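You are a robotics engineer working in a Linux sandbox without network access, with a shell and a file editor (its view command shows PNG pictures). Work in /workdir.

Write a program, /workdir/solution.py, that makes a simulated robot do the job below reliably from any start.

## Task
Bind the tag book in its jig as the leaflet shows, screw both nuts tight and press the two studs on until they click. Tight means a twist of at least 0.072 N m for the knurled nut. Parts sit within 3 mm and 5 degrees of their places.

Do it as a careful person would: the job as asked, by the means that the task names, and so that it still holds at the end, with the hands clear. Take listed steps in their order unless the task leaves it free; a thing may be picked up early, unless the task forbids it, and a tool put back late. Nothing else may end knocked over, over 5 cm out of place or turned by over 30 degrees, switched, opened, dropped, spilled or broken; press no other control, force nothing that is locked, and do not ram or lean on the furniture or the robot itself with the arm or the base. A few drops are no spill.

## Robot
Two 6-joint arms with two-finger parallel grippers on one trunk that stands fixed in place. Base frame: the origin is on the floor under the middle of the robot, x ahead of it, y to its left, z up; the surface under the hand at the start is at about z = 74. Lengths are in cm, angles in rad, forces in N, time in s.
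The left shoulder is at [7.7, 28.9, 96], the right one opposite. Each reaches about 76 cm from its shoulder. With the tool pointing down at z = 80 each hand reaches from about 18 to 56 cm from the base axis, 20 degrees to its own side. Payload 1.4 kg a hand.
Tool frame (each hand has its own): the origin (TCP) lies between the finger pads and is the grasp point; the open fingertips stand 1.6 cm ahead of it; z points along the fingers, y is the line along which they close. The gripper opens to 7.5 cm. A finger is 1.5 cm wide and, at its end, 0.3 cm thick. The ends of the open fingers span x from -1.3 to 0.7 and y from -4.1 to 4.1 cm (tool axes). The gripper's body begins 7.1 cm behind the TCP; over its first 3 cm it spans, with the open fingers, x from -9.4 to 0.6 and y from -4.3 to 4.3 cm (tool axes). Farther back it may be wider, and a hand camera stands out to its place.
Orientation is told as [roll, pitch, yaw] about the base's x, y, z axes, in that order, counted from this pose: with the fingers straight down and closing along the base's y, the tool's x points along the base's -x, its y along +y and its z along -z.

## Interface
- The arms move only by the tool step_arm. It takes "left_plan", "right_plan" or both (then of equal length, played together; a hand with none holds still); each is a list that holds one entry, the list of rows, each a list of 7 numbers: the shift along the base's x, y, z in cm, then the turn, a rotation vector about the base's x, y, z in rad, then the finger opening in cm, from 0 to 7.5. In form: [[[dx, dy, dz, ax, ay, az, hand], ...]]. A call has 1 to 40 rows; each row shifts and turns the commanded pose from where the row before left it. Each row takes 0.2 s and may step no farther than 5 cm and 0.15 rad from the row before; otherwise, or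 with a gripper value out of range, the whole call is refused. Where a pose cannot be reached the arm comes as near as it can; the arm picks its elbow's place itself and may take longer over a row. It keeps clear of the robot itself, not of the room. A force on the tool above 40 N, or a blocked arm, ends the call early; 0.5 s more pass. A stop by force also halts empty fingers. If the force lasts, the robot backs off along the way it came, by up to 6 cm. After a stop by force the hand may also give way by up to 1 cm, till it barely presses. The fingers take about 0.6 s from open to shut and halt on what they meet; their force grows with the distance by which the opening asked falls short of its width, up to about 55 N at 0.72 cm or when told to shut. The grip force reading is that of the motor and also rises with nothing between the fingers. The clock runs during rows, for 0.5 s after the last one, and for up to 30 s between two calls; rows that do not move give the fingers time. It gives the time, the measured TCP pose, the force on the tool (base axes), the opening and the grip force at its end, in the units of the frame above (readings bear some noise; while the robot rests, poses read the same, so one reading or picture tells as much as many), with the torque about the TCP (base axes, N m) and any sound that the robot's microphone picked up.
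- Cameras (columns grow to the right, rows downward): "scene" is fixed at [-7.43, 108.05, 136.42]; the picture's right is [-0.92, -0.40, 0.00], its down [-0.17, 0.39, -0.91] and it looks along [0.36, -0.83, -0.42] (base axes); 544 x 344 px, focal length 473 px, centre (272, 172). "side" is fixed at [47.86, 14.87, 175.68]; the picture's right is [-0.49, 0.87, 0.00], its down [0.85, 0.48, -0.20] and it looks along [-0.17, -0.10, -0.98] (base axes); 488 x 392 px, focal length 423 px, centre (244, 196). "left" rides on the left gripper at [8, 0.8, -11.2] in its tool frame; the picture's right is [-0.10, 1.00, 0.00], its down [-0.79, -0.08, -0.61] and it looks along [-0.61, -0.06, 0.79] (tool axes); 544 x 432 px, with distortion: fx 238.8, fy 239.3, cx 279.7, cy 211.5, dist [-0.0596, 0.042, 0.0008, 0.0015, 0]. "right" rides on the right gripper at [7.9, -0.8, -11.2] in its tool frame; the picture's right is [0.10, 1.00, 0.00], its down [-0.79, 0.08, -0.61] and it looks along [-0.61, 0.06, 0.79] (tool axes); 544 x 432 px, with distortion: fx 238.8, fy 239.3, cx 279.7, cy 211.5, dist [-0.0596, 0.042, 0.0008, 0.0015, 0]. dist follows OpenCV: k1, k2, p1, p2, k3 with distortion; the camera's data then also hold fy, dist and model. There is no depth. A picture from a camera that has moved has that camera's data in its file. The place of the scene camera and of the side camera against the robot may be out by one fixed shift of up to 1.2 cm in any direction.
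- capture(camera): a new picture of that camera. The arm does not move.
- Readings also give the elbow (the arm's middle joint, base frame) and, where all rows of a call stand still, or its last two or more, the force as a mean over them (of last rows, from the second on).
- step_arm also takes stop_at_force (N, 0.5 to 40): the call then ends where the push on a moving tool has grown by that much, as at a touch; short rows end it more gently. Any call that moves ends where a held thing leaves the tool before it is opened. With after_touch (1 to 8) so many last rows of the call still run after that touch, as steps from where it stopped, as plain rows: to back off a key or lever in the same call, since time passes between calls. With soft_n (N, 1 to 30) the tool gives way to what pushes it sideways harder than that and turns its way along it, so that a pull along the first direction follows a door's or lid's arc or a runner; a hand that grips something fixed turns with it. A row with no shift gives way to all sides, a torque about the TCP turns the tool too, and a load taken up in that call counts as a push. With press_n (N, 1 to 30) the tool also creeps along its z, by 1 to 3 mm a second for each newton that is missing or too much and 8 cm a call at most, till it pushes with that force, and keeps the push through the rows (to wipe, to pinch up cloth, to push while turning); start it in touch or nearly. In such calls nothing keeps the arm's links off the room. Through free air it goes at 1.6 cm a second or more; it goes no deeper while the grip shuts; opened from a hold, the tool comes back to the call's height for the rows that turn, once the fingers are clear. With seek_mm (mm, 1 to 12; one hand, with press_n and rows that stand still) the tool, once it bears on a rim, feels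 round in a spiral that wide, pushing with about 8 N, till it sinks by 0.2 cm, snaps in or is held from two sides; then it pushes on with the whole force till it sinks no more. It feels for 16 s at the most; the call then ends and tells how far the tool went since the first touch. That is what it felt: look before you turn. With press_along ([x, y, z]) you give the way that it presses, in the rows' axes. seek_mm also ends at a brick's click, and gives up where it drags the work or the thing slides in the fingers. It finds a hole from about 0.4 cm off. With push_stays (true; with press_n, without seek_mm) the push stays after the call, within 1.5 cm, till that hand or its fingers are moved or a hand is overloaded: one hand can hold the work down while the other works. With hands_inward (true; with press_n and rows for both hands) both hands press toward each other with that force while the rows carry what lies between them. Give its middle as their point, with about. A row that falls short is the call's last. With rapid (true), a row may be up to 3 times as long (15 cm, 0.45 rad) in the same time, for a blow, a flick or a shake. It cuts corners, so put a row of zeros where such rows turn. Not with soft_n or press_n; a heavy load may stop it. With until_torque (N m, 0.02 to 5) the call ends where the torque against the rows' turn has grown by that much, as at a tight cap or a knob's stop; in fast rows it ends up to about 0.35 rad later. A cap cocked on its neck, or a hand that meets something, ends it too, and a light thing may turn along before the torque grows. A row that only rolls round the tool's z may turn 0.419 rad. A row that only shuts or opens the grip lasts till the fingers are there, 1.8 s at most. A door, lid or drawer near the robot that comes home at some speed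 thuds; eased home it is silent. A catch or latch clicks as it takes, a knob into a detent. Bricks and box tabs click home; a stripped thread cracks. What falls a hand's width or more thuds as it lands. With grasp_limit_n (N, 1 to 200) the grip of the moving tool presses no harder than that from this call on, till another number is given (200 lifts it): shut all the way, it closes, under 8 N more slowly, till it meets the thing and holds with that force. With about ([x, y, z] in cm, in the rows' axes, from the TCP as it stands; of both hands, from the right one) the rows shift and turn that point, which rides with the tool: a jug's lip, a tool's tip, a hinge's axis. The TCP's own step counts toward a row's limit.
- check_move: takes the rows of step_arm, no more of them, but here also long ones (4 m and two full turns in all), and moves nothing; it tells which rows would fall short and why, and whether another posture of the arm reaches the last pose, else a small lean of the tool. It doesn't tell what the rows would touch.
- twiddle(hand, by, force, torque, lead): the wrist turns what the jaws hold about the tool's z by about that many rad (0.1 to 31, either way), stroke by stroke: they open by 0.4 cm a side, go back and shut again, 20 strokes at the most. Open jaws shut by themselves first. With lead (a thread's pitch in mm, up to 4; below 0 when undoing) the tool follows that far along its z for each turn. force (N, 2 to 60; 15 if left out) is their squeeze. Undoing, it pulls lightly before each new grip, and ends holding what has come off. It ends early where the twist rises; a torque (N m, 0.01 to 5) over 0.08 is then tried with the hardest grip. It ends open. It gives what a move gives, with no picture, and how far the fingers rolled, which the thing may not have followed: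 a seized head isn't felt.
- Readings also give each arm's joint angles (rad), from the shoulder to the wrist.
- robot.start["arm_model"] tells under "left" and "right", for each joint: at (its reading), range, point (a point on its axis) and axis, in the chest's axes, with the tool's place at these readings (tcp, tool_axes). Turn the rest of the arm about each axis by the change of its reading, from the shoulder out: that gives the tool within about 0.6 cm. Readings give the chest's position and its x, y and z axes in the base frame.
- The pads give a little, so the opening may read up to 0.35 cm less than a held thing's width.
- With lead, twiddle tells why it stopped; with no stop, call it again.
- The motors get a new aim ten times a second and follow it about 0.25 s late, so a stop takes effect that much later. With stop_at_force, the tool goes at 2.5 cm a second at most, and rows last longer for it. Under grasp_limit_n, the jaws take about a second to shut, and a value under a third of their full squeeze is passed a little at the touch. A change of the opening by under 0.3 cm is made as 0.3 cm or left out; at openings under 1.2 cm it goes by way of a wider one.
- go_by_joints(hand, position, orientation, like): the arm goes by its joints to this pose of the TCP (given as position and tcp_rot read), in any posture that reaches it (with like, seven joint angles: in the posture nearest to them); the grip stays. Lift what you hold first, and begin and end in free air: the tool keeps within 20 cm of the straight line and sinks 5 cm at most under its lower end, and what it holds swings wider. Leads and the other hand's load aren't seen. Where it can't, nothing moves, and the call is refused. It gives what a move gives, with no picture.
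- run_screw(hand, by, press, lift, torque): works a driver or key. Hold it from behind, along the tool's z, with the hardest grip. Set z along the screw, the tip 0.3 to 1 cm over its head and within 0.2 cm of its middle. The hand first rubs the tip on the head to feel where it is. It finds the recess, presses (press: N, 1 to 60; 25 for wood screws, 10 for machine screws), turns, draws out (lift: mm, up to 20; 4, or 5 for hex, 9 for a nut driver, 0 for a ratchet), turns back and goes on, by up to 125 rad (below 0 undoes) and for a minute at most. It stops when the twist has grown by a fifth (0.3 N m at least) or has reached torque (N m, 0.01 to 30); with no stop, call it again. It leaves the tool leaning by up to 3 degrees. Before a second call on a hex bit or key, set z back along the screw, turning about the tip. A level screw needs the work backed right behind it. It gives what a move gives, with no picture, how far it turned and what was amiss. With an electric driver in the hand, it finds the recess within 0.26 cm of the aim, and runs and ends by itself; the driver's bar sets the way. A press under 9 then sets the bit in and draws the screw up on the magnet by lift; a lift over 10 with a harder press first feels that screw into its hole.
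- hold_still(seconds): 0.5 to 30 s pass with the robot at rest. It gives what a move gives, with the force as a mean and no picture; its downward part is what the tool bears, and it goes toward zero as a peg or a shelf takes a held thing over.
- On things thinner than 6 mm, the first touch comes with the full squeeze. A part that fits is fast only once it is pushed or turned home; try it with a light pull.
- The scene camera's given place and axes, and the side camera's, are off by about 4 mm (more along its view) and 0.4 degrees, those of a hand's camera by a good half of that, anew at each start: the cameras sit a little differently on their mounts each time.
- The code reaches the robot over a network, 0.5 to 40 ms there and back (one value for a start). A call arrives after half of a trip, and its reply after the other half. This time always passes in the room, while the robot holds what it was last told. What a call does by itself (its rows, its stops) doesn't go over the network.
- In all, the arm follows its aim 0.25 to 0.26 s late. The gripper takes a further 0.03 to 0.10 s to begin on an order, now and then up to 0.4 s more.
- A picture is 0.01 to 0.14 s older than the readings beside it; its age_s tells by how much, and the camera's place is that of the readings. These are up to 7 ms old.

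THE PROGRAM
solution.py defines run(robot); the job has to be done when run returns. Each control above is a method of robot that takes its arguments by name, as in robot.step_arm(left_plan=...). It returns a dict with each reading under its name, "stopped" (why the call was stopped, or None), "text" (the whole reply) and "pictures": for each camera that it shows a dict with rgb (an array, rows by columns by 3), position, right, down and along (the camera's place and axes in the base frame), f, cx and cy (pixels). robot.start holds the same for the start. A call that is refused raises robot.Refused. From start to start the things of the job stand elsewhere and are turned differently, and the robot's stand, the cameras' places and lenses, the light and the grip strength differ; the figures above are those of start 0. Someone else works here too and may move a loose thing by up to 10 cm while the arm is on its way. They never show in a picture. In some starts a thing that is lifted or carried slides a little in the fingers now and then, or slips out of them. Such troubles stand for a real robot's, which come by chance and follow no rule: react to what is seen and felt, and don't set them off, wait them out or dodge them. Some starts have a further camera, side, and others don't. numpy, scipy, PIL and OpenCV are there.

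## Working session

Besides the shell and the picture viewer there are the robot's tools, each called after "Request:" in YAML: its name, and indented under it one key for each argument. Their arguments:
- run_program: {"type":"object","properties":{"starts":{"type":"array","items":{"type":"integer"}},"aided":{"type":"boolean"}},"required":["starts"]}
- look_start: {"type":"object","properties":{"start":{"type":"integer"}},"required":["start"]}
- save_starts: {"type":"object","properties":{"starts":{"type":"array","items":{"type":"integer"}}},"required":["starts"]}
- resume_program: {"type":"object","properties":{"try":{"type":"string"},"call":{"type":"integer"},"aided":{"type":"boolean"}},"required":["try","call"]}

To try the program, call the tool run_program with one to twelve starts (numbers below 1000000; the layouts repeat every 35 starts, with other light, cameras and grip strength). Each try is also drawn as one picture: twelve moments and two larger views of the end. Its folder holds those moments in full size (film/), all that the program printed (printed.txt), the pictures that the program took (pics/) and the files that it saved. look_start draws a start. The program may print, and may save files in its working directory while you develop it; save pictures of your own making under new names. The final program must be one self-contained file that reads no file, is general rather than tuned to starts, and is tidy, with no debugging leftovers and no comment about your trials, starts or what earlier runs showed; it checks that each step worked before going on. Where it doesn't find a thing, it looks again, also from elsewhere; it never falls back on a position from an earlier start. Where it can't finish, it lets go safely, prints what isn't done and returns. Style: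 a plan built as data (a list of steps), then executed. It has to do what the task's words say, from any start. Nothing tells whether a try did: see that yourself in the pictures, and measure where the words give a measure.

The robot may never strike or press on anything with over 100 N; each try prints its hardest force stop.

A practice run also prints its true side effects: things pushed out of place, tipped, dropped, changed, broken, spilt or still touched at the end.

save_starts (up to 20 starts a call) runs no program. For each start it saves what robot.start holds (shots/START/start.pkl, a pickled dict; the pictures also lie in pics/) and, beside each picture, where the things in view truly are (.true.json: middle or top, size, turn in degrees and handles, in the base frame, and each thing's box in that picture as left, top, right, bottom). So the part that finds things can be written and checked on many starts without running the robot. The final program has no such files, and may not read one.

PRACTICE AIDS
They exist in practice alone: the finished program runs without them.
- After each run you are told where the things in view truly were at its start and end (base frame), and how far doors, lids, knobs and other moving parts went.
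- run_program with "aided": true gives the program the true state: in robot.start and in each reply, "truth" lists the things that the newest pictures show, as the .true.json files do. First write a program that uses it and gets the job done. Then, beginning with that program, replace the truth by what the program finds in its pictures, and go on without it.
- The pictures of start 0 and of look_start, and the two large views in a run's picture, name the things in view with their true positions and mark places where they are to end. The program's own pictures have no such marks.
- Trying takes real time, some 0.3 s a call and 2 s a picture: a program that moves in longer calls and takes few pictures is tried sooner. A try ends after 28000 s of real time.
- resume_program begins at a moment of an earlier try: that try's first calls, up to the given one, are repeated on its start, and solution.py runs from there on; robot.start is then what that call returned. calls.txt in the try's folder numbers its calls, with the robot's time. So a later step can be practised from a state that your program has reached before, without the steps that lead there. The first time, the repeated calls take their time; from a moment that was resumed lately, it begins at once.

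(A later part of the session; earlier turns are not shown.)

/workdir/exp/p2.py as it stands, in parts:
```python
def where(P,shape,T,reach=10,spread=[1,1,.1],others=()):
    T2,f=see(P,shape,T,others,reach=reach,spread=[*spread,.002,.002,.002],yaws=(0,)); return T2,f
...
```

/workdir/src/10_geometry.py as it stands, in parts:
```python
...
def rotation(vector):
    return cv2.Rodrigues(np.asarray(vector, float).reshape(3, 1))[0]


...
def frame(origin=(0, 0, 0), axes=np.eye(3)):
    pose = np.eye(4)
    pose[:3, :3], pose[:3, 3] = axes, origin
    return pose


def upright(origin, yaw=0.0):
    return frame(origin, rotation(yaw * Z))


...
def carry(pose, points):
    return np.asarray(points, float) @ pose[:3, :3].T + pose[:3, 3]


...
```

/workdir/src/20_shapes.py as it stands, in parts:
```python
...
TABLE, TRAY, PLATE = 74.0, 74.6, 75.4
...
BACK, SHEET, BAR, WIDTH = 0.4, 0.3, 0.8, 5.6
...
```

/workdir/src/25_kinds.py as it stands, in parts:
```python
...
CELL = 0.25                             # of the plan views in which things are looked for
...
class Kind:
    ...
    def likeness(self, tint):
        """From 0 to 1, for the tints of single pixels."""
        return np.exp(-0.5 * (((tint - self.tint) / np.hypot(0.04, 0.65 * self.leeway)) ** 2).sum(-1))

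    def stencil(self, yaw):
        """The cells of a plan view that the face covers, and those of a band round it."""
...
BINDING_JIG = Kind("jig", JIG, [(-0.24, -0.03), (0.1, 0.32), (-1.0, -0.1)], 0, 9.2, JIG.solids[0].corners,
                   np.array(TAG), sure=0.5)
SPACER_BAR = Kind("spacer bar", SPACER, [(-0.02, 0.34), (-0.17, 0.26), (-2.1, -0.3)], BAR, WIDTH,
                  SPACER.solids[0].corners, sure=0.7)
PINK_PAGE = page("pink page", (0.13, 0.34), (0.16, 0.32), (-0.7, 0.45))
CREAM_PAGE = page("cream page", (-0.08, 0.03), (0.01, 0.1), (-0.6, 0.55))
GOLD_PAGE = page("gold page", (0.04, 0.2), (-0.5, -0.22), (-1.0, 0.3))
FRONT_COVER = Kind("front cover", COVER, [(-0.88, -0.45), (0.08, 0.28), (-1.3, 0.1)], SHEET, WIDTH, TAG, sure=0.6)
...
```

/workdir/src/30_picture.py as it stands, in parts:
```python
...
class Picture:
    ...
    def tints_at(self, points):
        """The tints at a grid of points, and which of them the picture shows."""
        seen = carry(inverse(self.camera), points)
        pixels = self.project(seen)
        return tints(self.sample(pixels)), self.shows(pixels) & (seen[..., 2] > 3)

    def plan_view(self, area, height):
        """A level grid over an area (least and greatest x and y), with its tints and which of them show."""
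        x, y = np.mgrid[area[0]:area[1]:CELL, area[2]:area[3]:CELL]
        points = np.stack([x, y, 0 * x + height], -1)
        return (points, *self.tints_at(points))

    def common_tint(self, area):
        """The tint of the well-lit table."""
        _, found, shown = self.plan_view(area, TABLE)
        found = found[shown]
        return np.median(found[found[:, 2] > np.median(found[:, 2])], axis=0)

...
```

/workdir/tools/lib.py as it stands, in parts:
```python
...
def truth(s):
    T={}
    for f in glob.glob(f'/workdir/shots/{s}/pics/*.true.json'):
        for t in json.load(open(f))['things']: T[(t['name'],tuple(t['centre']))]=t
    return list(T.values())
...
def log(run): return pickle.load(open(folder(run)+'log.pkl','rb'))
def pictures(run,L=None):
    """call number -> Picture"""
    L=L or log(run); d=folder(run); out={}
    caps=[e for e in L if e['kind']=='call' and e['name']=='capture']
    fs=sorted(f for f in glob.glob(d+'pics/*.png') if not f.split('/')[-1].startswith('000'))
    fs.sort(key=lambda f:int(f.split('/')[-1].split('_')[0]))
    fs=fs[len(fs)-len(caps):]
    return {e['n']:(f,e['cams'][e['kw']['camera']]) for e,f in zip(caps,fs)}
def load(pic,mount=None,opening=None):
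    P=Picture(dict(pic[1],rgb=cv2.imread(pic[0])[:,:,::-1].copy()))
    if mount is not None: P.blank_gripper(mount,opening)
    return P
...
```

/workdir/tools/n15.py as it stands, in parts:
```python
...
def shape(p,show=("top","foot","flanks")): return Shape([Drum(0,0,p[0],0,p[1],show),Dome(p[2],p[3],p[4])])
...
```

```bash
cd /workdir && cat exp/dev.py tools/ed.py tools/mock.py tools/n20.py tools/sm.py tools/lib.py; ls tools; ls
```

```text
# ---------------------------------------------------------------- dev only
import pickle, traceback, io, glob, time
np.set_printoptions(linewidth=200, suppress=True, precision=2)
LOG = []; TAP = [None]
def note(kind_, **data): LOG.append(dict(kind=kind_, n=TAP[0].n, wall=time.time(), cpu=time.process_time(), **data))
def named(x): return next((k for k, v in globals().items() if v is x and k.isupper()), None)
class Tap:
    def __init__(s, robot): s.robot, s.start, s.Refused, s.n = robot, robot.start, robot.Refused, 0; TAP[0] = s
    def __getattr__(s, name):
        f = getattr(s.robot, name)
        def call(**kw):
            if s.n > MOST: raise RuntimeError('too long')
            r = f(**kw); s.n += 1
            note('call', name=name, kw=kw, r={k: v for k, v in r.items() if k not in ('pictures', 'text')},
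                 cams={c: {k: v for k, v in p.items() if k != 'rgb'} for c, p in r.get('pictures', {}).items()})
            return r
        return call
def peek(hand):
    if 'truth' not in hand.robot.start or not PEEK: return None
    return [(t['name'], t['centre'], t['yaw'], t.get('tilt')) for t in hand.robot.capture(camera=hand.side).get('truth', []) if t['name'] == 'back cover' or (t['name'] == 'knurled nut' and t['centre'][2] > 78)]
_look, _fit, _loose, _peck, _adjust = Hand.look, Picture.fit, Picture.fit_loose, Hand.peck, Hand.adjust
def look(self):
    P = _look(self); P.n, P.mount, P.opening = self.robot.n, self.mount, self.opening
    note('look', side=self.side, camera=P.camera, mount=self.mount, opening=self.opening, tint=self.table_tint, by=traceback.extract_stack()[-2].name); return P
def fit(self, shape, expected, spread, reach, others=(), tries=12):
    f = _fit(self, shape, expected, spread, reach, others, tries)
    if hasattr(self, 'n'):
        b = inverse(self.camera)
        note('fit', shape=named(shape), pose=b @ f.pose, guess=b @ expected, backed=f.backed, count=f.count, others=[(named(s), b @ p) for s, p in others], mount=self.mount, opening=self.opening, camera=self.camera, by=[fr.name for fr in traceback.extract_stack()[-6:-1] if fr.name[0] != '<' and fr.name not in ('loose', 'refit')][-2:]); LOG[-1]['n'] = self.n
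    return f
def loose(self, kind, *a):
    f = _loose(self, kind, *a); LOG[-1].update(what=kind.name, alike=float(f.backed > 0)); return f
def peck(self, goal, rubs, first=0):
    n = self.robot.n; ok = _peck(self, goal, rubs, first)
    note('peck', what=self.load.name, ok=ok, calls=self.robot.n - n, miss=difference(self.pose, goal), rubs=sum(e['kind'] == 'rub' and e['n'] > n for e in LOG[-80:]), most=rubs); return ok
_rub = Arm.rub
def rub(self, *a): z = self.pose[2, 3]; _rub(self, *a); note('rub', force=self.rubbing, z=z, goal=a[0][2, 3])
def adjust(self, views): r = _adjust(self, views); note('adjust', side=self.side, misfit=r, offsets=self.offsets, jig=self.jig); return r
Hand.look, Picture.fit, Picture.fit_loose, Hand.peck, Hand.adjust, Arm.rub = look, fit, loose, peck, adjust, rub
def freeze(job):
    class P(pickle.Pickler):
        def persistent_id(s, o): return 'robot' if o is TAP[0] else named(o) if isinstance(o, Kind) else None
        def reducer_override(s, o):
            if isinstance(o, (Job, Hand, Fit, Sighting)): return (dict, ([('cls', type(o).__name__)] + [(k, v) for k, v in o.__dict__.items() if k != 'reply'],))
            return NotImplemented
    b = io.BytesIO(); P(b).dump(job); return b.getvalue()
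def thaw(blob):
    class U(pickle.Unpickler):
        def persistent_load(s, i): return TAP[0] if i == 'robot' else globals()[i]
    def build(o):
        if isinstance(o, dict) and 'cls' in o:
            x = object.__new__(globals()[o['cls']]); x.__dict__.update({k: build(v) for k, v in o.items() if k != 'cls'}); return x
        return type(o)(map(build, o)) if isinstance(o, (list, tuple)) else o
    return build(U(io.BytesIO(blob)).load())
Job.hunts = 0
PEEK = True; RESUME = None; UNTIL = 99; MOST = 1300
def main(robot):
    first = 0
    if RESUME:
        first = RESUME[1]; job = thaw([e for e in pickle.load(open(glob.glob('/workdir/runs/%s*/log.pkl' % RESUME[0])[0], 'rb')) if e['kind'] == 'step' and e['index'] == first][0]['state'])
    else: job = Job(robot)
    for k, (text, action, *args) in list(enumerate(PLAN))[first:UNTIL]:
        note('step', index=k, text=text, state=freeze(job))
        if not job.attempt(text, action, args): break
    note('step', index=k + 1, text='end', state=freeze(job)); print('done', robot.n)
def run(robot):
    tap = Tap(robot); t = time.time()
    note('start', r={k: v for k, v in robot.start.items() if k != 'pictures'})
    try: main(tap)
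    except Exception: note('error', text=traceback.format_exc()); print([e['text'] for e in LOG if e['kind'] == 'step'][-1:], tap.n, traceback.format_exc()[-300:])
    finally: print('%d s' % (time.time() - t)); pickle.dump(LOG, open('log.pkl', 'wb'))
def edit(path, *pairs):
    path='/workdir/src/'+path if '/' not in path else path
    s=open(path).read()
    for old,new in pairs:
        if isinstance(old,tuple):
            a=s.index(old[0]); b=s.index(old[1],a+1) if old[1] else len(s); s=s[:a]+new+s[b:]
        else:
            assert s.count(old)==1,(s.count(old),old); s=s.replace(old,new)
    open(path,'w').write(s)
from lib import *
import time
# ideal robot and ideal pictures: catches code errors and reach gaps. mock.py first_step runs...
def note(k,**d):
    if k=='trouble': print('   trouble',d)
def peek(h): return None
import lib; lib.note,lib.peek=note,peek
class Mock:
    class Refused(Exception): pass
    def __init__(s,job): s.job,s.n,s.rows,s.start=job,0,0,{}; s.cmd={h.side:h.forward(h.aim) for h in (job.worker,job.helper)}; s.q={h.side:h.aim for h in (job.worker,job.helper)}; s.o={'left':7.5,'right':7.5}
    def step_arm(s,**kw):
        s.n+=1; r={'stopped':None,'heard':'snap'}
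        for h in (s.job.worker,s.job.helper):
            rows=kw.get(h.side+'_plan',[[]])[0]; assert len(rows)<=40; s.rows+=len(rows)
            for w in rows:
                assert np.isfinite(w).all() and 0<=w[6]<=7.5 and np.linalg.norm(w[:3])<=5 and np.linalg.norm(w[3:6])<=.15
                s.cmd[h.side]=frame(s.cmd[h.side][:3,3]+w[:3],rotation(w[3:6])@s.cmd[h.side][:3,:3]); s.o[h.side]=max(w[6],h.load.width-.1 if h.load else 0)
            if rows:
                a=h.aim-SAG; f=h.friction(h.angles); s.q[h.side]=np.clip(s.q[h.side],a-f*.9,a+f*.9)
                if np.linalg.norm(difference(s.cmd[h.side],h.forward(h.aim)))>.02: print('drift',h.side)
                if (h.aim<h.limits[0]+[0,0,.05,0,0,0]).any() or (h.aim>h.limits[1]).any(): print('limit',h.side,h.aim)
            p=h.forward(s.q[h.side]); q=np.zeros(7); q[MOVING]=s.q[h.side]
            r.update({h.side+'_position':p[:3,3]-h.shift,h.side+'_tcp_rot':Rotation.from_matrix(p[:3,:3]@DOWN).as_euler('xyz'),h.side+'_joint angles':q,h.side+'_opening':s.o[h.side],h.side+'_ft_torque':[0,0,.3 if s.n%17<2 else .1]})
        return r
class Pic:
    def __init__(s,h): s.camera=h.pose@h.mount; h.robot.n+=1
    def fit(s,shape,e,*a,**k): return Fit(e,backed=.95)
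    def fit_loose(s,kind,e,*a,**k): return Fit(e,backed=.95)
    def refit(s,shape,e,*a,**k): return Fit(e,backed=.95)
    def search(s,*a,**k): return []
    def resembles(s,*a): return True
Hand.look=lambda h: Pic(h)
Hand.gauge=lambda h,k,p,o: p
_p=Hand.peck
def peck(h,goal,*a): r=_p(h,goal,*a); h.hoist(goal[2,3]-.35); return r
_s=Job.slips_on
def slips(j,goal,*a): h=j.worker.held; _s(j,goal,*a); j.worker.correct_range(.1); j.worker.held=h; j.worker.hoist(goal[2,3]-.35); return True
Job.slips_on=slips
Hand.peck=peck; Job.hunts=0
if __name__=='__main__':
  for r in sys.argv[2:]:
    j=state(r,1); m=Mock(j); j.worker.robot=j.helper.robot=m; out=[]; t0=time.process_time()
    new=Job.__new__(Job)
    L=log(r); T={(t['name'],tuple(t['centre'])):t for e in L if e['kind'] in('start','call') and e['n']<27 for t in e['r'].get('truth',[])}
    j.loose=[s for s in j.loose if s.backed>.76 and not s.kind.round]; jt=[t for t in T.values() if t['name']=='back cover'][0]['centre']
    for t in T.values():
        for K in (KNURLED_NUT,ROSE_STUD,JEWEL_STUD):
            if K.name.split()[0] in t['name'].split(): j.loose.append(Sighting(K,frame([t['centre'][0]-jt[0],t['centre'][1]-jt[1]-5.3,TRAY-PLATE]),.9))
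    for h in (j.worker,j.helper): h.rubbing=.8; h.strain=0; h.limits[0,2]=STRAIGHT_ELBOW
    for k,(text,action,*args) in enumerate(PLAN):
        if k==0: continue
        if k<int(sys.argv[1]): j.bound.append((args[0],frame((BACK+sum(o.height for o,_ in j.bound))*Z))); continue
        n=m.n; ok=j.attempt(text,action,args); out.append('%d%s%s'%(m.n-n,j.worker.side[0],'' if ok else '!'))
        if not ok: break
    print(r,out,'rows',m.rows,'cpu %d'%(time.process_time()-t0))
from lib import *
np.set_printoptions(precision=2)
# n20.py run KIND n...: candidates of a search, with likeness maps
run=sys.argv[1]; K=globals()[sys.argv[2]]; L=log(run); pics=pictures(run,L); ims=[]
for n in map(int,sys.argv[3:]):
    e=[e for e in L if e['kind']=='look' and e['n']==n][0]; P=load(pics[n],e['mount'],e['opening']); P.camera=e['camera']; P.table_tint=e['tint']
    area=(25,73,-35,25)
    pts,found,shown=P.plan_view(area,TRAY+.4+K.height); like=K.likeness(found-P.table_tint)*shown
    print(n,e['side'],e['by'],[(c[:2,3].round(1).tolist(),round(np.degrees(yaw_of(c)))) for c in P.candidates(K,area,TRAY+.4)])
    a=P.rgb[::-1,::-1,::-1].astype(np.uint8); b=cv2.cvtColor((cv2.resize(like[::-1,::-1],(540,432))*255).astype(np.uint8),cv2.COLOR_GRAY2BGR); ims+=[a,b]
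grid(ims,4,'../v/a.png')
from lib import *
# sm.py NNN [starts]: summary of a batch
for d in sorted(glob.glob('/workdir/runs/%s_start*'%sys.argv[1])):
    r=d.split('start')[-1]
    if len(sys.argv)>2 and r not in sys.argv[2:]: continue
    L=log(sys.argv[1]+':'+r); out=[]
    for e in L:
        k=e['kind']
        if k=='step': out.append('|%d@%d'%(e['index'],e['n']))
        elif k=='peck': out.append(('s' if e['most']>6 else '')+('' if e['ok'] else '!')+str(e['rubs']))
        elif k=='confirm': out.append('z%.1f/%.2f'%(e['astray'][2]*10,e['backed'][1]) if e['backed'][1] else 'none')
        elif k=='trouble': out.append('T%d'%e['n'])
        elif k=='press' and (e['heard'] or e['push']>35): out.append('P%d%s'%(e['push'],e['heard']))
        elif k=='probe' and e['felt']>=.14: out.append('N%.2f/%.2f-%.2f'%(5.6-e['slack']/6.283,e['twist'],e['idle']))
        elif k=='sits': out.append('%s%.1f'%('in' if e['entered'] else '^',e['at'][2]*10))
        elif k=='error': out.append('ERROR')
    c=[e for e in L if e['kind']=='call']
    print(r,' '.join(out),'| pics',sum(e['name']=='capture' for e in c),'wall %d cpu %d capwall %d'%(L[-1]['wall']-L[0]['wall'],L[-1]['cpu']-L[0]['cpu'],sum(b['wall']-a['wall'] for a,b in zip(L,L[1:]) if b.get('name')=='capture')),'t0',round(L[0]['wall']%1e4))
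import glob,pickle,json,sys
for f in sorted(glob.glob('/workdir/src/[0-8]*.py')): exec(compile(open(f).read(),f,'exec'))
np.set_printoptions(linewidth=200,suppress=True,precision=3)
def start(s): return pickle.load(open(f'/workdir/shots/{s}/start.pkl','rb'))
def truth(s):
    T={}
    for f in glob.glob(f'/workdir/shots/{s}/pics/*.true.json'):
        for t in json.load(open(f))['things']: T[(t['name'],tuple(t['centre']))]=t
    return list(T.values())
def campose(p): return frame(p['position'],Rotation.from_matrix(np.array([p['right'],p['down'],p['along']]).T).as_matrix())
def toolpose(r,h): return frame(r[h+'_position'],Rotation.from_euler('xyz',r[h+'_tcp_rot']).as_matrix()@DOWN)
def overlay(pic,items,box=None,s=4):
    box=box or (0,0,pic.width,pic.height)
    im=pic.rgb.copy(); im[pic.blind>0]+=[25,0,0]
    im=cv2.resize(np.clip(im,0,255).astype(np.uint8)[box[1]:box[3],box[0]:box[2],::-1],None,fx=s,fy=s,interpolation=cv2.INTER_CUBIC)
    for k,it in enumerate(items):
        uv=it if isinstance(it,np.ndarray) else pic.outline(*it)[1]
        for u in uv: cv2.circle(im,tuple(np.round((u-box[:2]+0.5)*s-0.5).astype(int).tolist()),1,[(0,255,0),(255,0,255),(255,255,0),(0,0,255)][k%4],-1)
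    return im
def grid(ims,cols,out):
    H=max(i.shape[0] for i in ims);W=max(i.shape[1] for i in ims)
    ims=[cv2.copyMakeBorder(i,0,H-i.shape[0],0,W-i.shape[1],0) for i in ims]
    while len(ims)%cols: ims.append(ims[0]*0)
    cv2.imwrite(out,np.vstack([np.hstack(ims[i:i+cols]) for i in range(0,len(ims),cols)]))
class Fake:
    def __init__(s,st): s.start=st
def folder(run): return glob.glob('/workdir/runs/%s/'%(run.replace(':','_start') if ':' in run else run+'*'))[0]
def log(run): return pickle.load(open(folder(run)+'log.pkl','rb'))
def pictures(run,L=None):
    """call number -> Picture"""
    L=L or log(run); d=folder(run); out={}
    caps=[e for e in L if e['kind']=='call' and e['name']=='capture']
    fs=sorted(f for f in glob.glob(d+'pics/*.png') if not f.split('/')[-1].startswith('000'))
    fs.sort(key=lambda f:int(f.split('/')[-1].split('_')[0]))
    fs=fs[len(fs)-len(caps):]
    return {e['n']:(f,e['cams'][e['kw']['camera']]) for e,f in zip(caps,fs)}
def load(pic,mount=None,opening=None):
    P=Picture(dict(pic[1],rgb=cv2.imread(pic[0])[:,:,::-1].copy()))
    if mount is not None: P.blank_gripper(mount,opening)
    return P
def showfit(pics,e,s=4,half=90):
    P=load(pics[e['n']],e['mount'],e['opening']); it=(globals()[e['shape']],e['pose'],[(globals()[a],b) for a,b in e['others']])
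    uv=P.outline(*it)[1]; c=((uv.min(0)+uv.max(0))/2).astype(int) if len(uv) else np.array([272,216]); c=np.clip(c,half,[P.width-half,P.height-half])
    im=overlay(P,[it],(c[0]-half,c[1]-half,c[0]+half,c[1]+half),s)[::-1,::-1].copy()
    cv2.putText(im,'%d %s %.2f'%(e['n'],e['shape'],e['backed']),(3,16),0,0.55,(0,0,255),2); return im
import io
def state(run,index):
    L=log(run); blob=[e for e in L if e['kind']=='step' and e['index']==index][0]['state']
    class U(pickle.Unpickler):
        def persistent_load(s,i): return None if i=='robot' else globals()[i]
    def build(o):
        if isinstance(o,dict) and 'cls' in o:
            x=object.__new__(globals()[o['cls']]); x.__dict__.update({k:build(v) for k,v in o.items() if k!='cls'}); x.__dict__.setdefault('shift',np.zeros(3)); [x.__dict__.setdefault(k,v) for k,v in dict(clicks=0,wear=np.ones(6),owed=np.zeros(6)).items()]; return x
        return type(o)(map(build,o)) if isinstance(o,(list,tuple)) else o
    return build(U(io.BytesIO(blob)).load())
a1.py
a2.py
a3.py
a4.py
b1.py
b2.py
b3.py
b4.py
bundle.py
c1.py
col.py
col2.py
d1.py
d2.py
d3.py
d4.py
d5.py
d6.py
d7.py
d8.py
e1.pkl
e1.py
e2.py
ed.py
ev.py
f1.py
f2.py
f3.pkl
f3.py
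g0.py
g1.pkl
g1.py
g2.pkl
g2.py
j1.py
k1.py
k2.py
k3.py
k4.py
kin.py
lib.py
ls.py
m1.py
m2.pkl
m2.py
m3.py
mock.py
mont.py
n1.py
n10.py
n11.py
n12.py
n13.py
n14.py
n15.py
n16.py
n17.py
n18.py
n19.py
n2.py
n20.py
n21.py
n3.py
n4.py
n5.py
n6.py
n7.py
n8.py
n9.py
p1.py
plot.py
r2.py
r3.py
r4.py
r5.py
reach.py
s1.py
sf.py
short.py
sm.py
sn.py
tr.py
tv.py
__pycache__
build.sh
exp
old
pics
runs
shots
solution.py
src
start0
tools
v
```

```bash
cd /workdir/tools && python3 n20.py 034:114 CREAM_PAGE 243 247 249 257; python3 sm.py 034 114; python3 ev.py 034:114 205 300 | cut -c1-220 | head -120
```

```text
243 left survey [([46.0, -2.2], 162), ([37.0, 22.0], 175), ([47.0, 2.5], 168), ([37.2, 11.5], 7), ([37.0, 17.0], 0)]
247 left survey [([37.2, 21.0], 175), ([68.8, 22.5], 155), ([55.2, -16.5], 94), ([37.2, 16.0], 0), ([48.5, -1.2], 7)]
249 left survey [([38.5, 21.8], 88), ([35.0, 7.5], 0), ([40.8, -8.2], 0), ([48.0, -0.5], 13), ([35.0, 12.5], 0)]
257 left survey [([47.2, 2.8], 94), ([71.5, -20.0], 168), ([43.8, -6.0], 13), ([52.0, 4.2], 108), ([55.5, -16.0], 88)]
114 |0@0 |1@28 0 s7 z3.0/0.91 |2@109 T119 none T136 none 0 s0 z2.2/0.93 |3@173 0 s0 z0.6/0.91 |4@203 T234 none T311 none T431 none T529 none T592 |5@592 | pics 146 wall 1579 cpu 73 capwall 163 t0 8071
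  208 fit_loose cream page 0.99/162 1.00 [46.58, -21.6, 75.45] [-2, 2, -1, 1, 4, -1]
  213 take_hold PAGE 0.91/171  [46.54, -21.55, 75.45] [0, 0, 0, 1, 3, 1]
  216 check_load PAGE 0.82/128  [46.75, -21.54, 83.91] [0, 0, 0, 1, -22, -1]
  227 fit_loose cream page 0.97/178 1.00 [45.53, -1.12, 73.89] [-6, 1, -1, -6, -1, -3]
  232 take_hold PAGE 0.98/164  [45.4, -1.14, 73.91] [-1, 0, 0, -1, -3, -1]
  234 STOP stopped in row 6 (left hand): the held thing left the tool; the commanded pose is now the measured one None
  234 TROUBLE the left arm stopped: stopped in row 6 (left hand): the held thing left the tool; the commanded pose is now the measured
  241 inspect JIG 0.94/232  [57.07, 0.04, 75.27] [3, 0, -1, 5, -4, 1]
  241 inspect PAGE 0.71/108  [57.08, 0.05, 77.12] [0, 0, -4, -16, 18, 11]
  241 inspect PAGE 0.69/106  [57.08, 0.04, 77.17] [0, 0, -7, -11, 14, 11]
  241 inspect PAGE 0.58/91  [57.12, -0.0, 77.53] [1, 0, -6, 29, 1, 5]
  241 inspect PAGE 0.55/88  [56.83, 0.08, 78.52] [-2, 0, 1, -48, 5, 5]
  241 inspect PAGE 0.48/78  [56.88, 0.01, 78.84] [-2, 0, 1, -24, 8, -4]
  241 inspect PAGE 0.46/76  [56.91, -0.02, 79.26] [-1, -1, 2, 21, 3, -3]
  241 inspect PAGE 0.45/75  [56.9, -0.02, 79.28] [-1, -1, -1, 22, 3, -2]
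  241 inspect PAGE 0.47/76  [56.89, -0.01, 79.16] [-2, 0, -5, -32, 4, 4]
  241 inspect PAGE 0.30/50  [56.94, -0.08, 79.66] [-1, -1, -3, -5, 0, 2]
  241 inspect PAGE 0.25/41  [56.97, -0.05, 79.95] [-1, -1, -3, -22, 4, 3]
  241 inspect PAGE 0.25/40  [57.0, -0.06, 80.23] [0, -1, -3, -30, 12, 4]
  241 inspect PAGE 0.22/34  [57.04, 0.06, 80.67] [0, 0, -2, -26, -3, 5]
  241 CONFIRM cream page [-577.2   -3.4 -747.6   -0.8    8.9    4.3] [0.94, 0.0]
```

View /workdir/v/a.png

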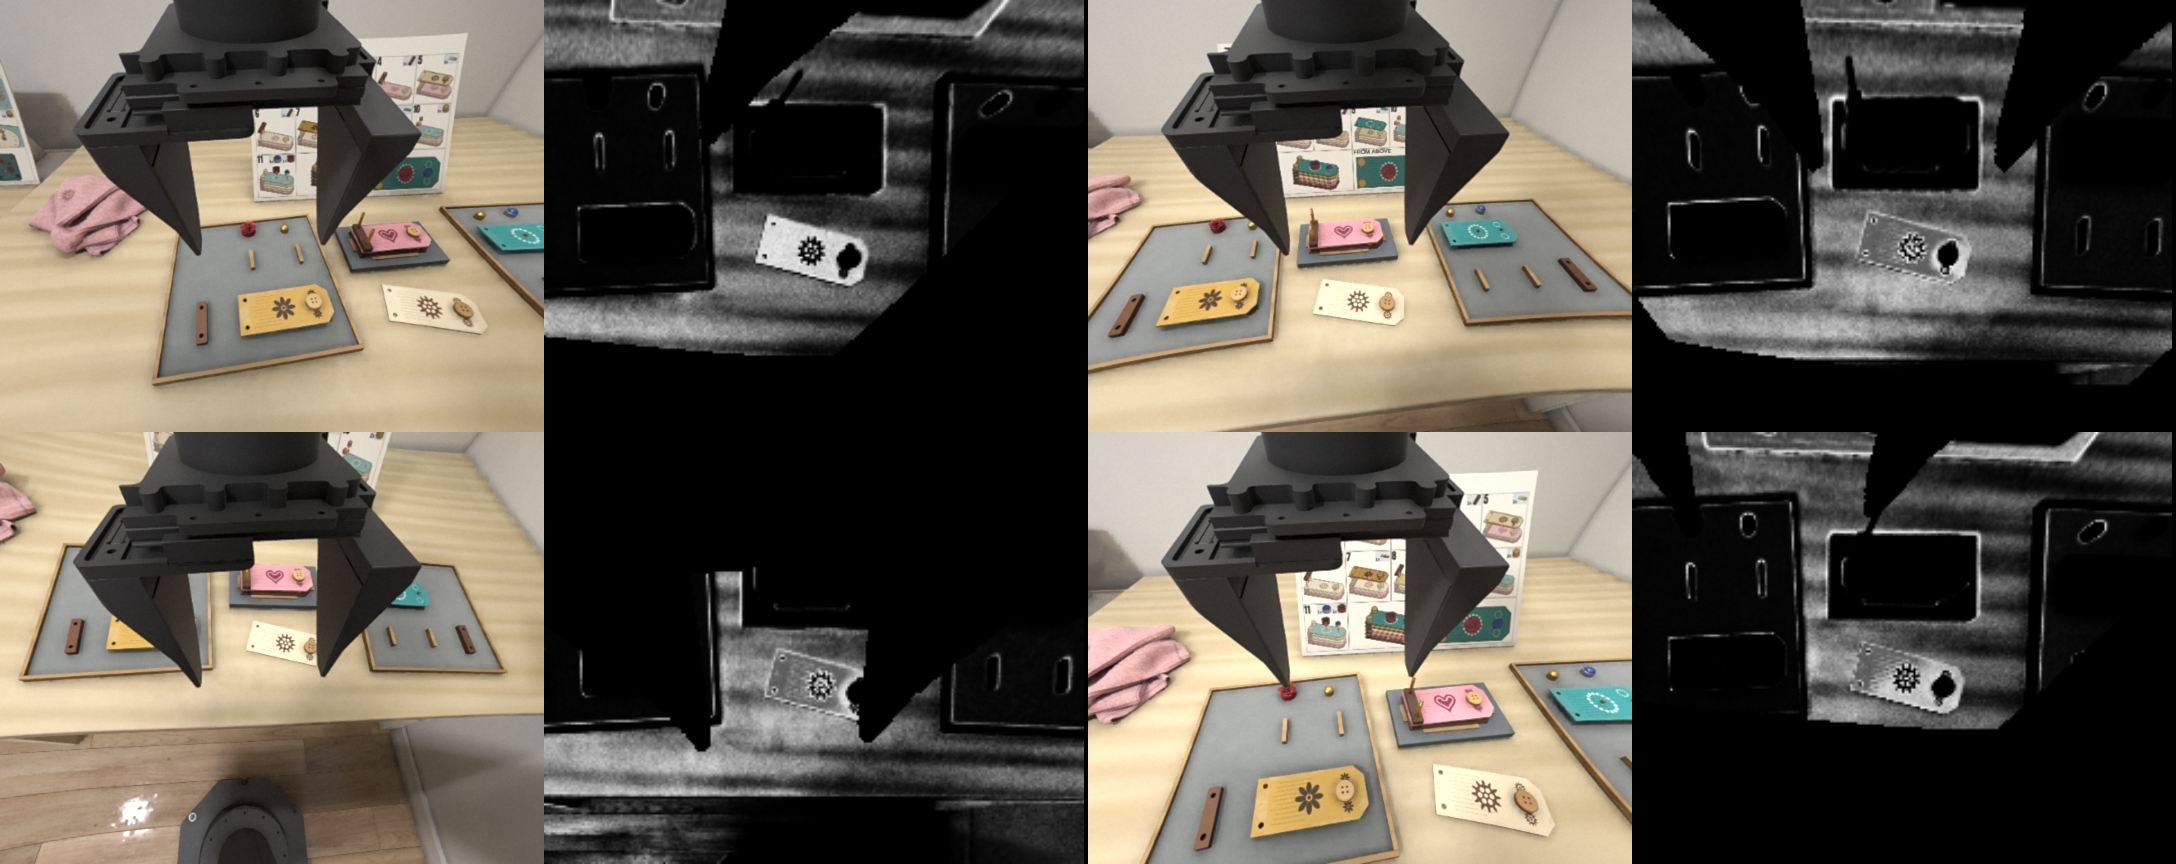

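```bash
cd /workdir/tools && cat > n22.py <<'EOF'
from lib import *
np.set_printoptions(precision=2)
# rank of the true place among candidates for several scores
L=log('034:114')
e=[e for e in L if e['kind']=='call' and e['n']==243][0]
for t in e['r']['truth']: print(t)
print([ (e['n'],e['by']) for e in L if e['kind']=='look' and e['by'] in('survey','approach')])
EOF
python3 n22.py | cut -c1-300
```

```text
{'name': 'spacer bar', 'centre': [57.1, 1.3, 77.3], 'size': [1.4, 5.6, 0.8], 'yaw': -90.0, 'tilt': 0, 'foot_top_z': [76.9, 77.7]}
{'name': 'pink page', 'centre': [57.2, -3.9, 77.1], 'size': [12.4, 5.6, 1.1], 'yaw': -89.0, 'tilt': 0, 'foot_top_z': [76.6, 77.7]}
{'name': 'spacer bar', 'centre': [46.2, -38.5, 75.0], 'size': [1.4, 5.6, 0.8], 'yaw': -93.0, 'tilt': 0, 'foot_top_z': [74.6, 75.4]}
{'name': 'cream page', 'centre': [45.7, -5.2, 74.5], 'size': [12.4, 5.6, 1.1], 'yaw': -104.0, 'tilt': 0, 'foot_top_z': [74.0, 75.1]}
{'name': 'spacer bar', 'centre': [46.4, 26.6, 75.0], 'size': [1.4, 5.6, 0.8], 'yaw': -85.0, 'tilt': 0, 'foot_top_z': [74.6, 75.4]}
{'name': 'gold page', 'centre': [47.1, 15.4, 76.0], 'size': [12.4, 5.6, 1.1], 'yaw': -87.0, 'tilt': 0, 'foot_top_z': [75.5, 76.5]}
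{'name': 'spacer bar', 'centre': [57.0, 1.3, 76.2], 'size': [1.4, 5.6, 0.8], 'yaw': -90.0, 'tilt': 0, 'foot_top_z': [75.8, 76.6]}
{'name': 'teal front cover', 'centre': [55.8, -27.6, 75.9], 'size': [12.4, 5.6, 0.9], 'yaw': -92.0, 'tilt': 0, 'foot_top_z': [75.5, 76.4]}
{'name': 'knurled nut', 'centre': [62.4, 13.3, 75.3], 'size': [1.5, 1.5, 1.5], 'yaw': -87.0, 'tilt': 0, 'foot_top_z': [74.6, 76.1]}
{'name': 'knurled nut', 'centre': [61.9, -24.9, 75.3], 'size': [1.5, 1.5, 1.5], 'yaw': -92.0, 'tilt': 0, 'foot_top_z': [74.6, 76.1]}
{'name': 'red rose stud', 'centre': [62.7, 19.8, 75.6], 'size': [2.9, 2.9, 2.1], 'yaw': -87.0, 'tilt': 0, 'foot_top_z': [74.6, 76.6]}
{'name': 'blue jewel stud', 'centre': [62.2, -31.4, 75.3], 'size': [1.8, 1.8, 1.4], 'yaw': -92.0, 'tilt': 0, 'foot_top_z': [74.6, 76.0]}
{'name': 'page tray', 'centre': [53.0, 19.7, 74.7], 'size': [25.0, 25.0, 1.5], 'yaw': -87.0, 'tilt': 0, 'foot_top_z': [74.0, 75.5]}
{'name': 'cover tray', 'centre': [52.7, -31.5, 74.7], 'size': [25.0, 25.0, 1.5], 'yaw': -92.0, 'tilt': 0, 'foot_top_z': [74.0, 75.5]}
{'name': 'back cover', 'centre': [57.0, -4.0, 78.2], 'size': [12.4, 5.6, 5.7], 'yaw': -90.0, 'tilt': 0, 'foot_top_z': [75.4, 81.1]}
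{'name': 'binding jig', 'centre': [57.0, -4.0, 74.8], 'size': [16.4, 9.2, 1.7], 'yaw': -90.0, 'tilt': 0, 'foot_top_z': [74.0, 75.7]}
[(12, 'survey'), (14, 'survey'), (26, 'survey'), (28, 'survey'), (33, 'approach'), (52, 'approach'), (56, 'approach'), (73, 'approach'), (112, 'approach'), (127, 'survey'), (130, 'approach'), (144, 'survey'), (147, 'approach'), (176, 'approach'), (208, 'approach'), (227, 'approach'), (243, 'survey')
```

```bash
cd /workdir/tools && cat > n22.py <<'EOF'
from lib import *
import collections,time
np.set_printoptions(precision=2)
NAMES={'spacer bar':SPACER_BAR,'pink page':PINK_PAGE,'cream page':CREAM_PAGE,'gold page':GOLD_PAGE,'teal front cover':FRONT_COVER,'binding jig':BINDING_JIG}
def tensor(image):
    gx,gy=(cv2.Sobel(image,-1,*o)/8 for o in ((1,0),(0,1)))
    return np.stack([gx*gx,np.sqrt(2)*gx*gy,gy*gy]).reshape(3,*image.shape[:2],-1).sum(-1)
def maps(P,K,area,level,c=0.03):
    points,found,shown=P.plan_view(area,level+K.height); shown=shown.astype(np.float32)
    alike=(K.likeness(found-P.table_tint)*shown).astype(np.float32)
    J=tensor(found.astype(np.float32))*cv2.erode(shown,np.ones((3,3),np.uint8))
    J=J/(J[0]+J[2]+c*c)
    out=[]
    F=lambda im,st: cv2.filter2D(im.astype(np.float32),-1,st.astype(np.float32),borderType=cv2.BORDER_CONSTANT)
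    for yaw in np.arange(0,np.pi,0.8/K.radius):
        face,band=K.stencil(yaw)
        fs,fh,bs,bh=(F(im,st/st.sum()) for st in (face,band) for im in (alike,shown))
        full=np.zeros_like(face); cells=(K.outline-K.middle[:2])@rotation(yaw*Z)[:2,:2].T/CELL+len(face)//2
        cv2.fillPoly(full,[np.round(16*cells[:,::-1]).astype(np.int32)],1,shift=4)
        S=tensor(cv2.GaussianBlur(full,(0,0),1.0)); S/= (S[0]+S[2]).sum()
        along=sum(F(j,s) for j,s in zip(J,S)); tot=F(J[0]+J[2],S[0]+S[2])
        out.append((yaw,fs/np.maximum(fh,.7),bs/np.maximum(bh,.3),along,tot-along))
    return points,out
FORM={'old':lambda f,b,a,x:f-b,
 'plus':lambda f,b,a,x:f-b+f*(a-x),
 'plus2':lambda f,b,a,x:f-b+2*np.sqrt(f.clip(0))*(a-x),
 'mul':lambda f,b,a,x:2*(f-0.6*b).clip(0)*(a-x),
 'mul2':lambda f,b,a,x:2*np.sqrt((f-0.5*b).clip(0))*(a-x),
 'edge':lambda f,b,a,x:2*np.sqrt(f.clip(0))*(a-x)}
def cands(points,out,fn,K):
    best=np.zeros(points.shape[:2]); by=best.copy()
    for yaw,*m in out:
        s=fn(*m); by=np.where(s>best,yaw,by); best=np.maximum(s,best)
    res=[]
    for _ in range(8):
        c=np.unravel_index(best.argmax(),best.shape); res.append((points[c],by[c],best[c]))
        best[np.linalg.norm(points-points[c],axis=-1)<max(2.5,.7*K.radius)]=0
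    return res
R=collections.defaultdict(list)
for run in sys.argv[1:]:
    L=log(run); pics=pictures(run,L); calls={e['n']:e for e in L if e['kind']=='call'}
    for e in L:
        if e['kind']!='look' or e['by'] not in('survey','approach','spot_jig'): continue
        P=load(pics[e['n']],e['mount'],e['opening']); P.camera=e['camera']; P.table_tint=e['tint'] if e['tint'] is not None else P.common_tint((28,64,-48,48))
        T=calls[e['n']]['r'].get('truth',[])
        for name,K in NAMES.items():
            if (K is BINDING_JIG)!=(e['by']=='spot_jig'): continue
            ts=[t for t in T if t['name']==name and t['foot_top_z'][0]<75.65]
            good=[]
            for t in ts:
                pose=upright([*t['centre'][:2],t['foot_top_z'][0] if K is not BINDING_JIG else PLATE],np.radians(t['yaw']+90))@frame(-K.middle)
                if P.tints_at(carry(pose,K.face)[None])[1].mean()>.7: good.append(t)
            if not good: continue
            y=e['camera'][1,3]; area=(27,73,y-28,y+28); level=PLATE if K is BINDING_JIG else TRAY+.4*(K.height==SHEET)
            points,out=maps(P,K,area,level)
            for f,fn in FORM.items():
                cs=cands(points,out,fn,K)
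                for t in good:
                    if abs(t['centre'][1]-y)>22: continue
                    tol=3.5 if K is BINDING_JIG else 2
                    hit=[(i,c[2]) for i,c in enumerate(cs) if np.linalg.norm(c[0][:2]-t['centre'][:2])<tol and abs((np.degrees(c[1])-t['yaw'])%180-90)<(25 if K is SPACER_BAR else 13)]
                    R[name,'table' if t['foot_top_z'][0]<74.2 else 'tray',f].append(hit[0] if hit else (9,0))
for k,v in sorted(R.items()):
    v=np.array(v); print(k,len(v),'first %.2f top3 %.2f top5 %.2f'%((v[:,0]==0).mean(),(v[:,0]<3).mean(),(v[:,0]<5).mean()),'score',np.percentile(v[v[:,0]<5,1],[0,10,50]) if (v[:,0]<5).any() else '')
EOF
time python3 n22.py 034:114 034:39 034:137 034:116 034:121
```

```text
('binding jig', 'table', 'edge') 10 first 0.90 top3 0.90 top5 0.90 score [1.02 1.04 1.23]
('binding jig', 'table', 'mul') 10 first 0.90 top3 0.90 top5 0.90 score [0.69 0.72 0.97]
('binding jig', 'table', 'mul2') 10 first 0.90 top3 0.90 top5 0.90 score [1.01 1.03 1.23]
('binding jig', 'table', 'old') 10 first 0.90 top3 0.90 top5 0.90 score [0.47 0.49 0.63]
('binding jig', 'table', 'plus') 10 first 0.90 top3 0.90 top5 0.90 score [0.81 0.88 1.12]
('binding jig', 'table', 'plus2') 10 first 0.90 top3 0.90 top5 0.90 score [1.48 1.52 1.86]
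('cream page', 'table', 'edge') 53 first 0.70 top3 0.89 top5 0.91 score [0.47 0.54 0.69]
('cream page', 'table', 'mul') 53 first 0.45 top3 0.70 top5 0.74 score [0.2  0.21 0.3 ]
('cream page', 'table', 'mul2') 53 first 0.62 top3 0.85 top5 0.91 score [0.4  0.41 0.53]
('cream page', 'table', 'old') 53 first 0.08 top3 0.11 top5 0.13 score [0.22 0.24 0.37]
('cream page', 'table', 'plus') 53 first 0.15 top3 0.32 top5 0.34 score [0.32 0.34 0.45]
('cream page', 'table', 'plus2') 53 first 0.49 top3 0.70 top5 0.72 score [0.59 0.67 0.85]
('cream page', 'tray', 'edge') 12 first 1.00 top3 1.00 top5 1.00 score [0.86 0.88 1.31]
('cream page', 'tray', 'mul') 12 first 1.00 top3 1.00 top5 1.00 score [0.52 0.7  1.11]
('cream page', 'tray', 'mul2') 12 first 1.00 top3 1.00 top5 1.00 score [0.84 0.87 1.31]
('cream page', 'tray', 'old') 12 first 0.83 top3 1.00 top5 1.00 score [0.39 0.42 0.72]
('cream page', 'tray', 'plus') 12 first 0.92 top3 1.00 top5 1.00 score [0.67 0.86 1.26]
('cream page', 'tray', 'plus2') 12 first 1.00 top3 1.00 top5 1.00 score [1.24 1.51 2.03]
('gold page', 'tray', 'edge') 58 first 1.00 top3 1.00 top5 1.00 score [0.87 1.1  1.41]
('gold page', 'tray', 'mul') 58 first 1.00 top3 1.00 top5 1.00 score [0.69 0.84 1.11]
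('gold page', 'tray', 'mul2') 58 first 1.00 top3 1.00 top5 1.00 score [0.87 1.1  1.4 ]
('gold page', 'tray', 'old') 58 first 1.00 top3 1.00 top5 1.00 score [0.49 0.6  0.66]
('gold page', 'tray', 'plus') 58 first 1.00 top3 1.00 top5 1.00 score [0.92 1.03 1.2 ]
('gold page', 'tray', 'plus2') 58 first 1.00 top3 1.00 top5 1.00 score [1.51 1.7  2.04]
('pink page', 'tray', 'edge') 19 first 1.00 top3 1.00 top5 1.00 score [1.15 1.31 1.48]
('pink page', 'tray', 'mul') 19 first 1.00 top3 1.00 top5 1.00 score [0.8  0.99 1.25]
('pink page', 'tray', 'mul2') 19 first 1.00 top3 1.00 top5 1.00 score [1.15 1.31 1.48]
('pink page', 'tray', 'old') 19 first 1.00 top3 1.00 top5 1.00 score [0.5  0.58 0.73]
('pink page', 'tray', 'plus') 19 first 1.00 top3 1.00 top5 1.00 score [0.89 1.07 1.35]
('pink page', 'tray', 'plus2') 19 first 1.00 top3 1.00 top5 1.00 score [1.64 1.88 2.2 ]
('spacer bar', 'table', 'edge') 12 first 1.00 top3 1.00 top5 1.00 score [0.81 0.82 1.17]
('spacer bar', 'table', 'mul') 12 first 1.00 top3 1.00 top5 1.00 score [0.47 0.47 0.7 ]
('spacer bar', 'table', 'mul2') 12 first 1.00 top3 1.00 top5 1.00 score [0.76 0.76 1.07]
('spacer bar', 'table', 'old') 12 first 0.92 top3 1.00 top5 1.00 score [0.33 0.34 0.41]
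('spacer bar', 'table', 'plus') 12 first 1.00 top3 1.00 top5 1.00 score [0.62 0.62 0.86]
('spacer bar', 'table', 'plus2') 12 first 1.00 top3 1.00 top5 1.00 score [1.16 1.16 1.55]
('spacer bar', 'tray', 'edge') 113 first 0.74 top3 1.00 top5 1.00 score [0.82 1.01 1.28]
('spacer bar', 'tray', 'mul') 113 first 0.75 top3 1.00 top5 1.00 score [0.47 0.69 0.98]
('spacer bar', 'tray', 'mul2') 113 first 0.75 top3 1.00 top5 1.00 score [0.8  0.99 1.26]
('spacer bar', 'tray', 'old') 113 first 0.73 top3 0.99 top5 1.00 score [0.37 0.45 0.6 ]
('spacer bar', 'tray', 'plus') 113 first 0.75 top3 1.00 top5 1.00 score [0.62 0.79 1.11]
('spacer bar', 'tray', 'plus2') 113 first 0.75 top3 1.00 top5 1.00 score [1.15 1.48 1.87]
('teal front cover', 'table', 'edge') 4 first 1.00 top3 1.00 top5 1.00 score [0.89 0.93 1.02]
('teal front cover', 'table', 'mul') 4 first 1.00 top3 1.00 top5 1.00 score [0.67 0.7  0.77]
('teal front cover', 'table', 'mul2') 4 first 1.00 top3 1.00 top5 1.00 score [0.89 0.93 1.02]
('teal front cover', 'table', 'old') 4 first 1.00 top3 1.00 top5 1.00 score [0.57 0.57 0.59]
('teal front cover', 'table', 'plus') 4 first 1.00 top3 1.00 top5 1.00 score [0.91 0.92 0.96]
('teal front cover', 'table', 'plus2') 4 first 1.00 top3 1.00 top5 1.00 score [1.46 1.5  1.59]
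('teal front cover', 'tray', 'edge') 37 first 1.00 top3 1.00 top5 1.00 score [1.01 1.09 1.42]
('teal front cover', 'tray', 'mul') 37 first 1.00 top3 1.00 top5 1.00 score [0.79 0.9  1.18]
('teal front cover', 'tray', 'mul2') 37 first 1.00 top3 1.00 top5 1.00 score [1.01 1.09 1.42]
('teal front cover', 'tray', 'old') 37 first 1.00 top3 1.00 top5 1.00 score [0.56 0.63 0.71]
('teal front cover', 'tray', 'plus') 37 first 1.00 top3 1.00 top5 1.00 score [0.97 1.11 1.29]
('teal front cover', 'tray', 'plus2') 37 first 1.00 top3 1.00 top5 1.00 score [1.62 1.78 2.11]
real	2m37.797s
user	2m35.129s
sys	0m0.374s
```

```bash
cd /workdir/tools && ls ../shots | sort -n | tr '\n' ' '; python3 - <<'EOF'
from lib import *
import os
for s in sorted(map(int,os.listdir('../shots'))):
    T=truth(s); g=lambda n:[t for t in T if t['name']==n]
    j=g('binding jig'); a=g('page tray'); b=g('cover tray')
    print(s,s%35,[ (t['centre'][:2],t['yaw']) for t in j+a+b], sorted({t['name'] for t in T}-{'binding jig','page tray','cover tray','spacer bar','pink page','cream page','gold page','teal front cover','knurled nut','red rose stud','blue jewel stud','back cover'}))
EOF
```

```text
0 1 2 3 4 5 6 7 8 9 10 11 12 13 14 15 16 17 18 19 20 21 22 23 24 25 26 27 28 29 30 31 32 33 34 0 0 [([47.0, 6.0], -90.0), ([43.5, 32.7], -87.0), ([42.2, -20.0], -104.0)] []
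1 1 [([48.4, 23.7], -95.0), ([49.2, -29.6], -102.0)] ['pink t-shirt']
2 2 [([57.0, 1.0], -90.0), ([52.8, 29.7], -86.0), ([52.3, -25.9], -96.0)] []
3 3 [([57.0, -4.0], -90.0), ([53.9, 24.7], -84.0), ([53.0, -32.5], -90.0)] []
4 4 [([57.0, 1.0], -90.0), ([52.9, 28.8], -89.0), ([53.1, -24.8], -94.0)] []
5 5 [([47.0, 1.0], -90.0), ([44.8, 29.6], -82.0), ([44.7, -25.7], -99.0)] []
6 6 [([48.1, 32.0], -84.0)] []
7 7 [([52.0, -4.0], -90.0), ([49.5, 21.6], -88.0), ([47.2, -30.4], -94.0)] []
8 8 [([47.0, -4.0], -90.0), ([44.0, 20.6], -97.0), ([44.1, -29.7], -95.0)] []
9 9 [([53.0, 19.7], -87.0), ([52.7, -31.5], -92.0)] []
10 10 [([47.0, 6.0], -90.0), ([44.7, 31.8], -85.0), ([44.8, -19.9], -90.0)] []
11 11 [([42.0, 1.0], -90.0), ([38.0, 29.5], -90.0), ([38.1, -27.9], -100.0)] []
12 12 [([52.0, 1.0], -90.0), ([49.9, 26.7], -85.0), ([48.1, -23.9], -100.0)] []
13 13 [([42.0, 1.0], -90.0), ([39.3, 27.5], -85.0), ([38.6, -25.6], -97.0)] []
14 14 [([52.0, 1.0], -90.0), ([49.3, 25.9], -85.0), ([47.9, -26.5], -97.0)] []
15 15 [([52.0, 6.0], -90.0), ([47.9, 32.9], -79.0), ([47.8, -23.1], -88.0)] []
16 16 [([47.0, -9.0], -90.0), ([42.2, 17.7], -87.0), ([44.0, -33.6], -100.0)] []
17 17 [([52.2, 22.0], -85.0), ([53.3, -29.7], -88.0)] []
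18 18 [([49.4, 19.9], -87.0), ([49.1, -37.7], -89.0)] ['pink t-shirt']
19 19 [([52.0, 11.0], -90.0), ([48.6, 36.7], -79.0), ([49.7, -14.4], -93.0)] []
20 20 [([57.0, -4.0], -90.0), ([53.0, 24.5], -90.0), ([53.0, -32.5], -90.0)] []
21 21 [([42.0, 6.0], -90.0), ([39.9, 32.7], -81.0), ([38.0, -21.7], -107.0)] []
22 22 [([42.0, 6.0], -90.0), ([37.4, 31.6], -80.0)] ['tag book leaflet']
23 23 [([47.0, 11.0], -90.0), ([44.3, 38.2], -87.0), ([44.8, -15.0], -89.0)] []
24 24 [([47.0, 6.0], -90.0), ([45.6, 32.3], -85.0), ([42.4, -20.6], -104.0)] []
25 25 [([48.8, 34.0], -87.0), ([48.5, -22.3], -92.0)] []
26 26 [([47.0, 6.0], -90.0), ([45.1, 32.9], -89.0), ([42.7, -23.0], -89.0)] []
27 27 [([52.0, -9.0], -90.0), ([48.5, 17.7], -78.0), ([48.9, -35.9], -93.0)] []
28 28 [([44.7, 35.0], -90.0), ([42.9, -22.6], -95.0)] []
29 29 [([57.0, -4.0], -90.0), ([53.8, 20.4], -83.0), ([53.4, -32.9], -97.0)] []
30 30 [([47.0, 1.0], -90.0), ([43.8, 25.2], -89.0), ([43.6, -27.5], -104.0)] []
31 31 [([52.0, 1.0], -90.0), ([48.3, 28.1], -74.0), ([48.7, -25.9], -97.0)] []
32 32 [([42.0, -4.0], -90.0), ([39.8, 20.7], -88.0), ([39.8, -30.7], -93.0)] []
33 33 [([52.0, -4.0], -90.0), ([50.0, 24.7], -83.0), ([47.6, -28.5], -99.0)] []
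34 34 [([47.0, 6.0], -90.0), ([43.1, 30.7], -94.0), ([42.6, -17.1], -91.0)] []
```

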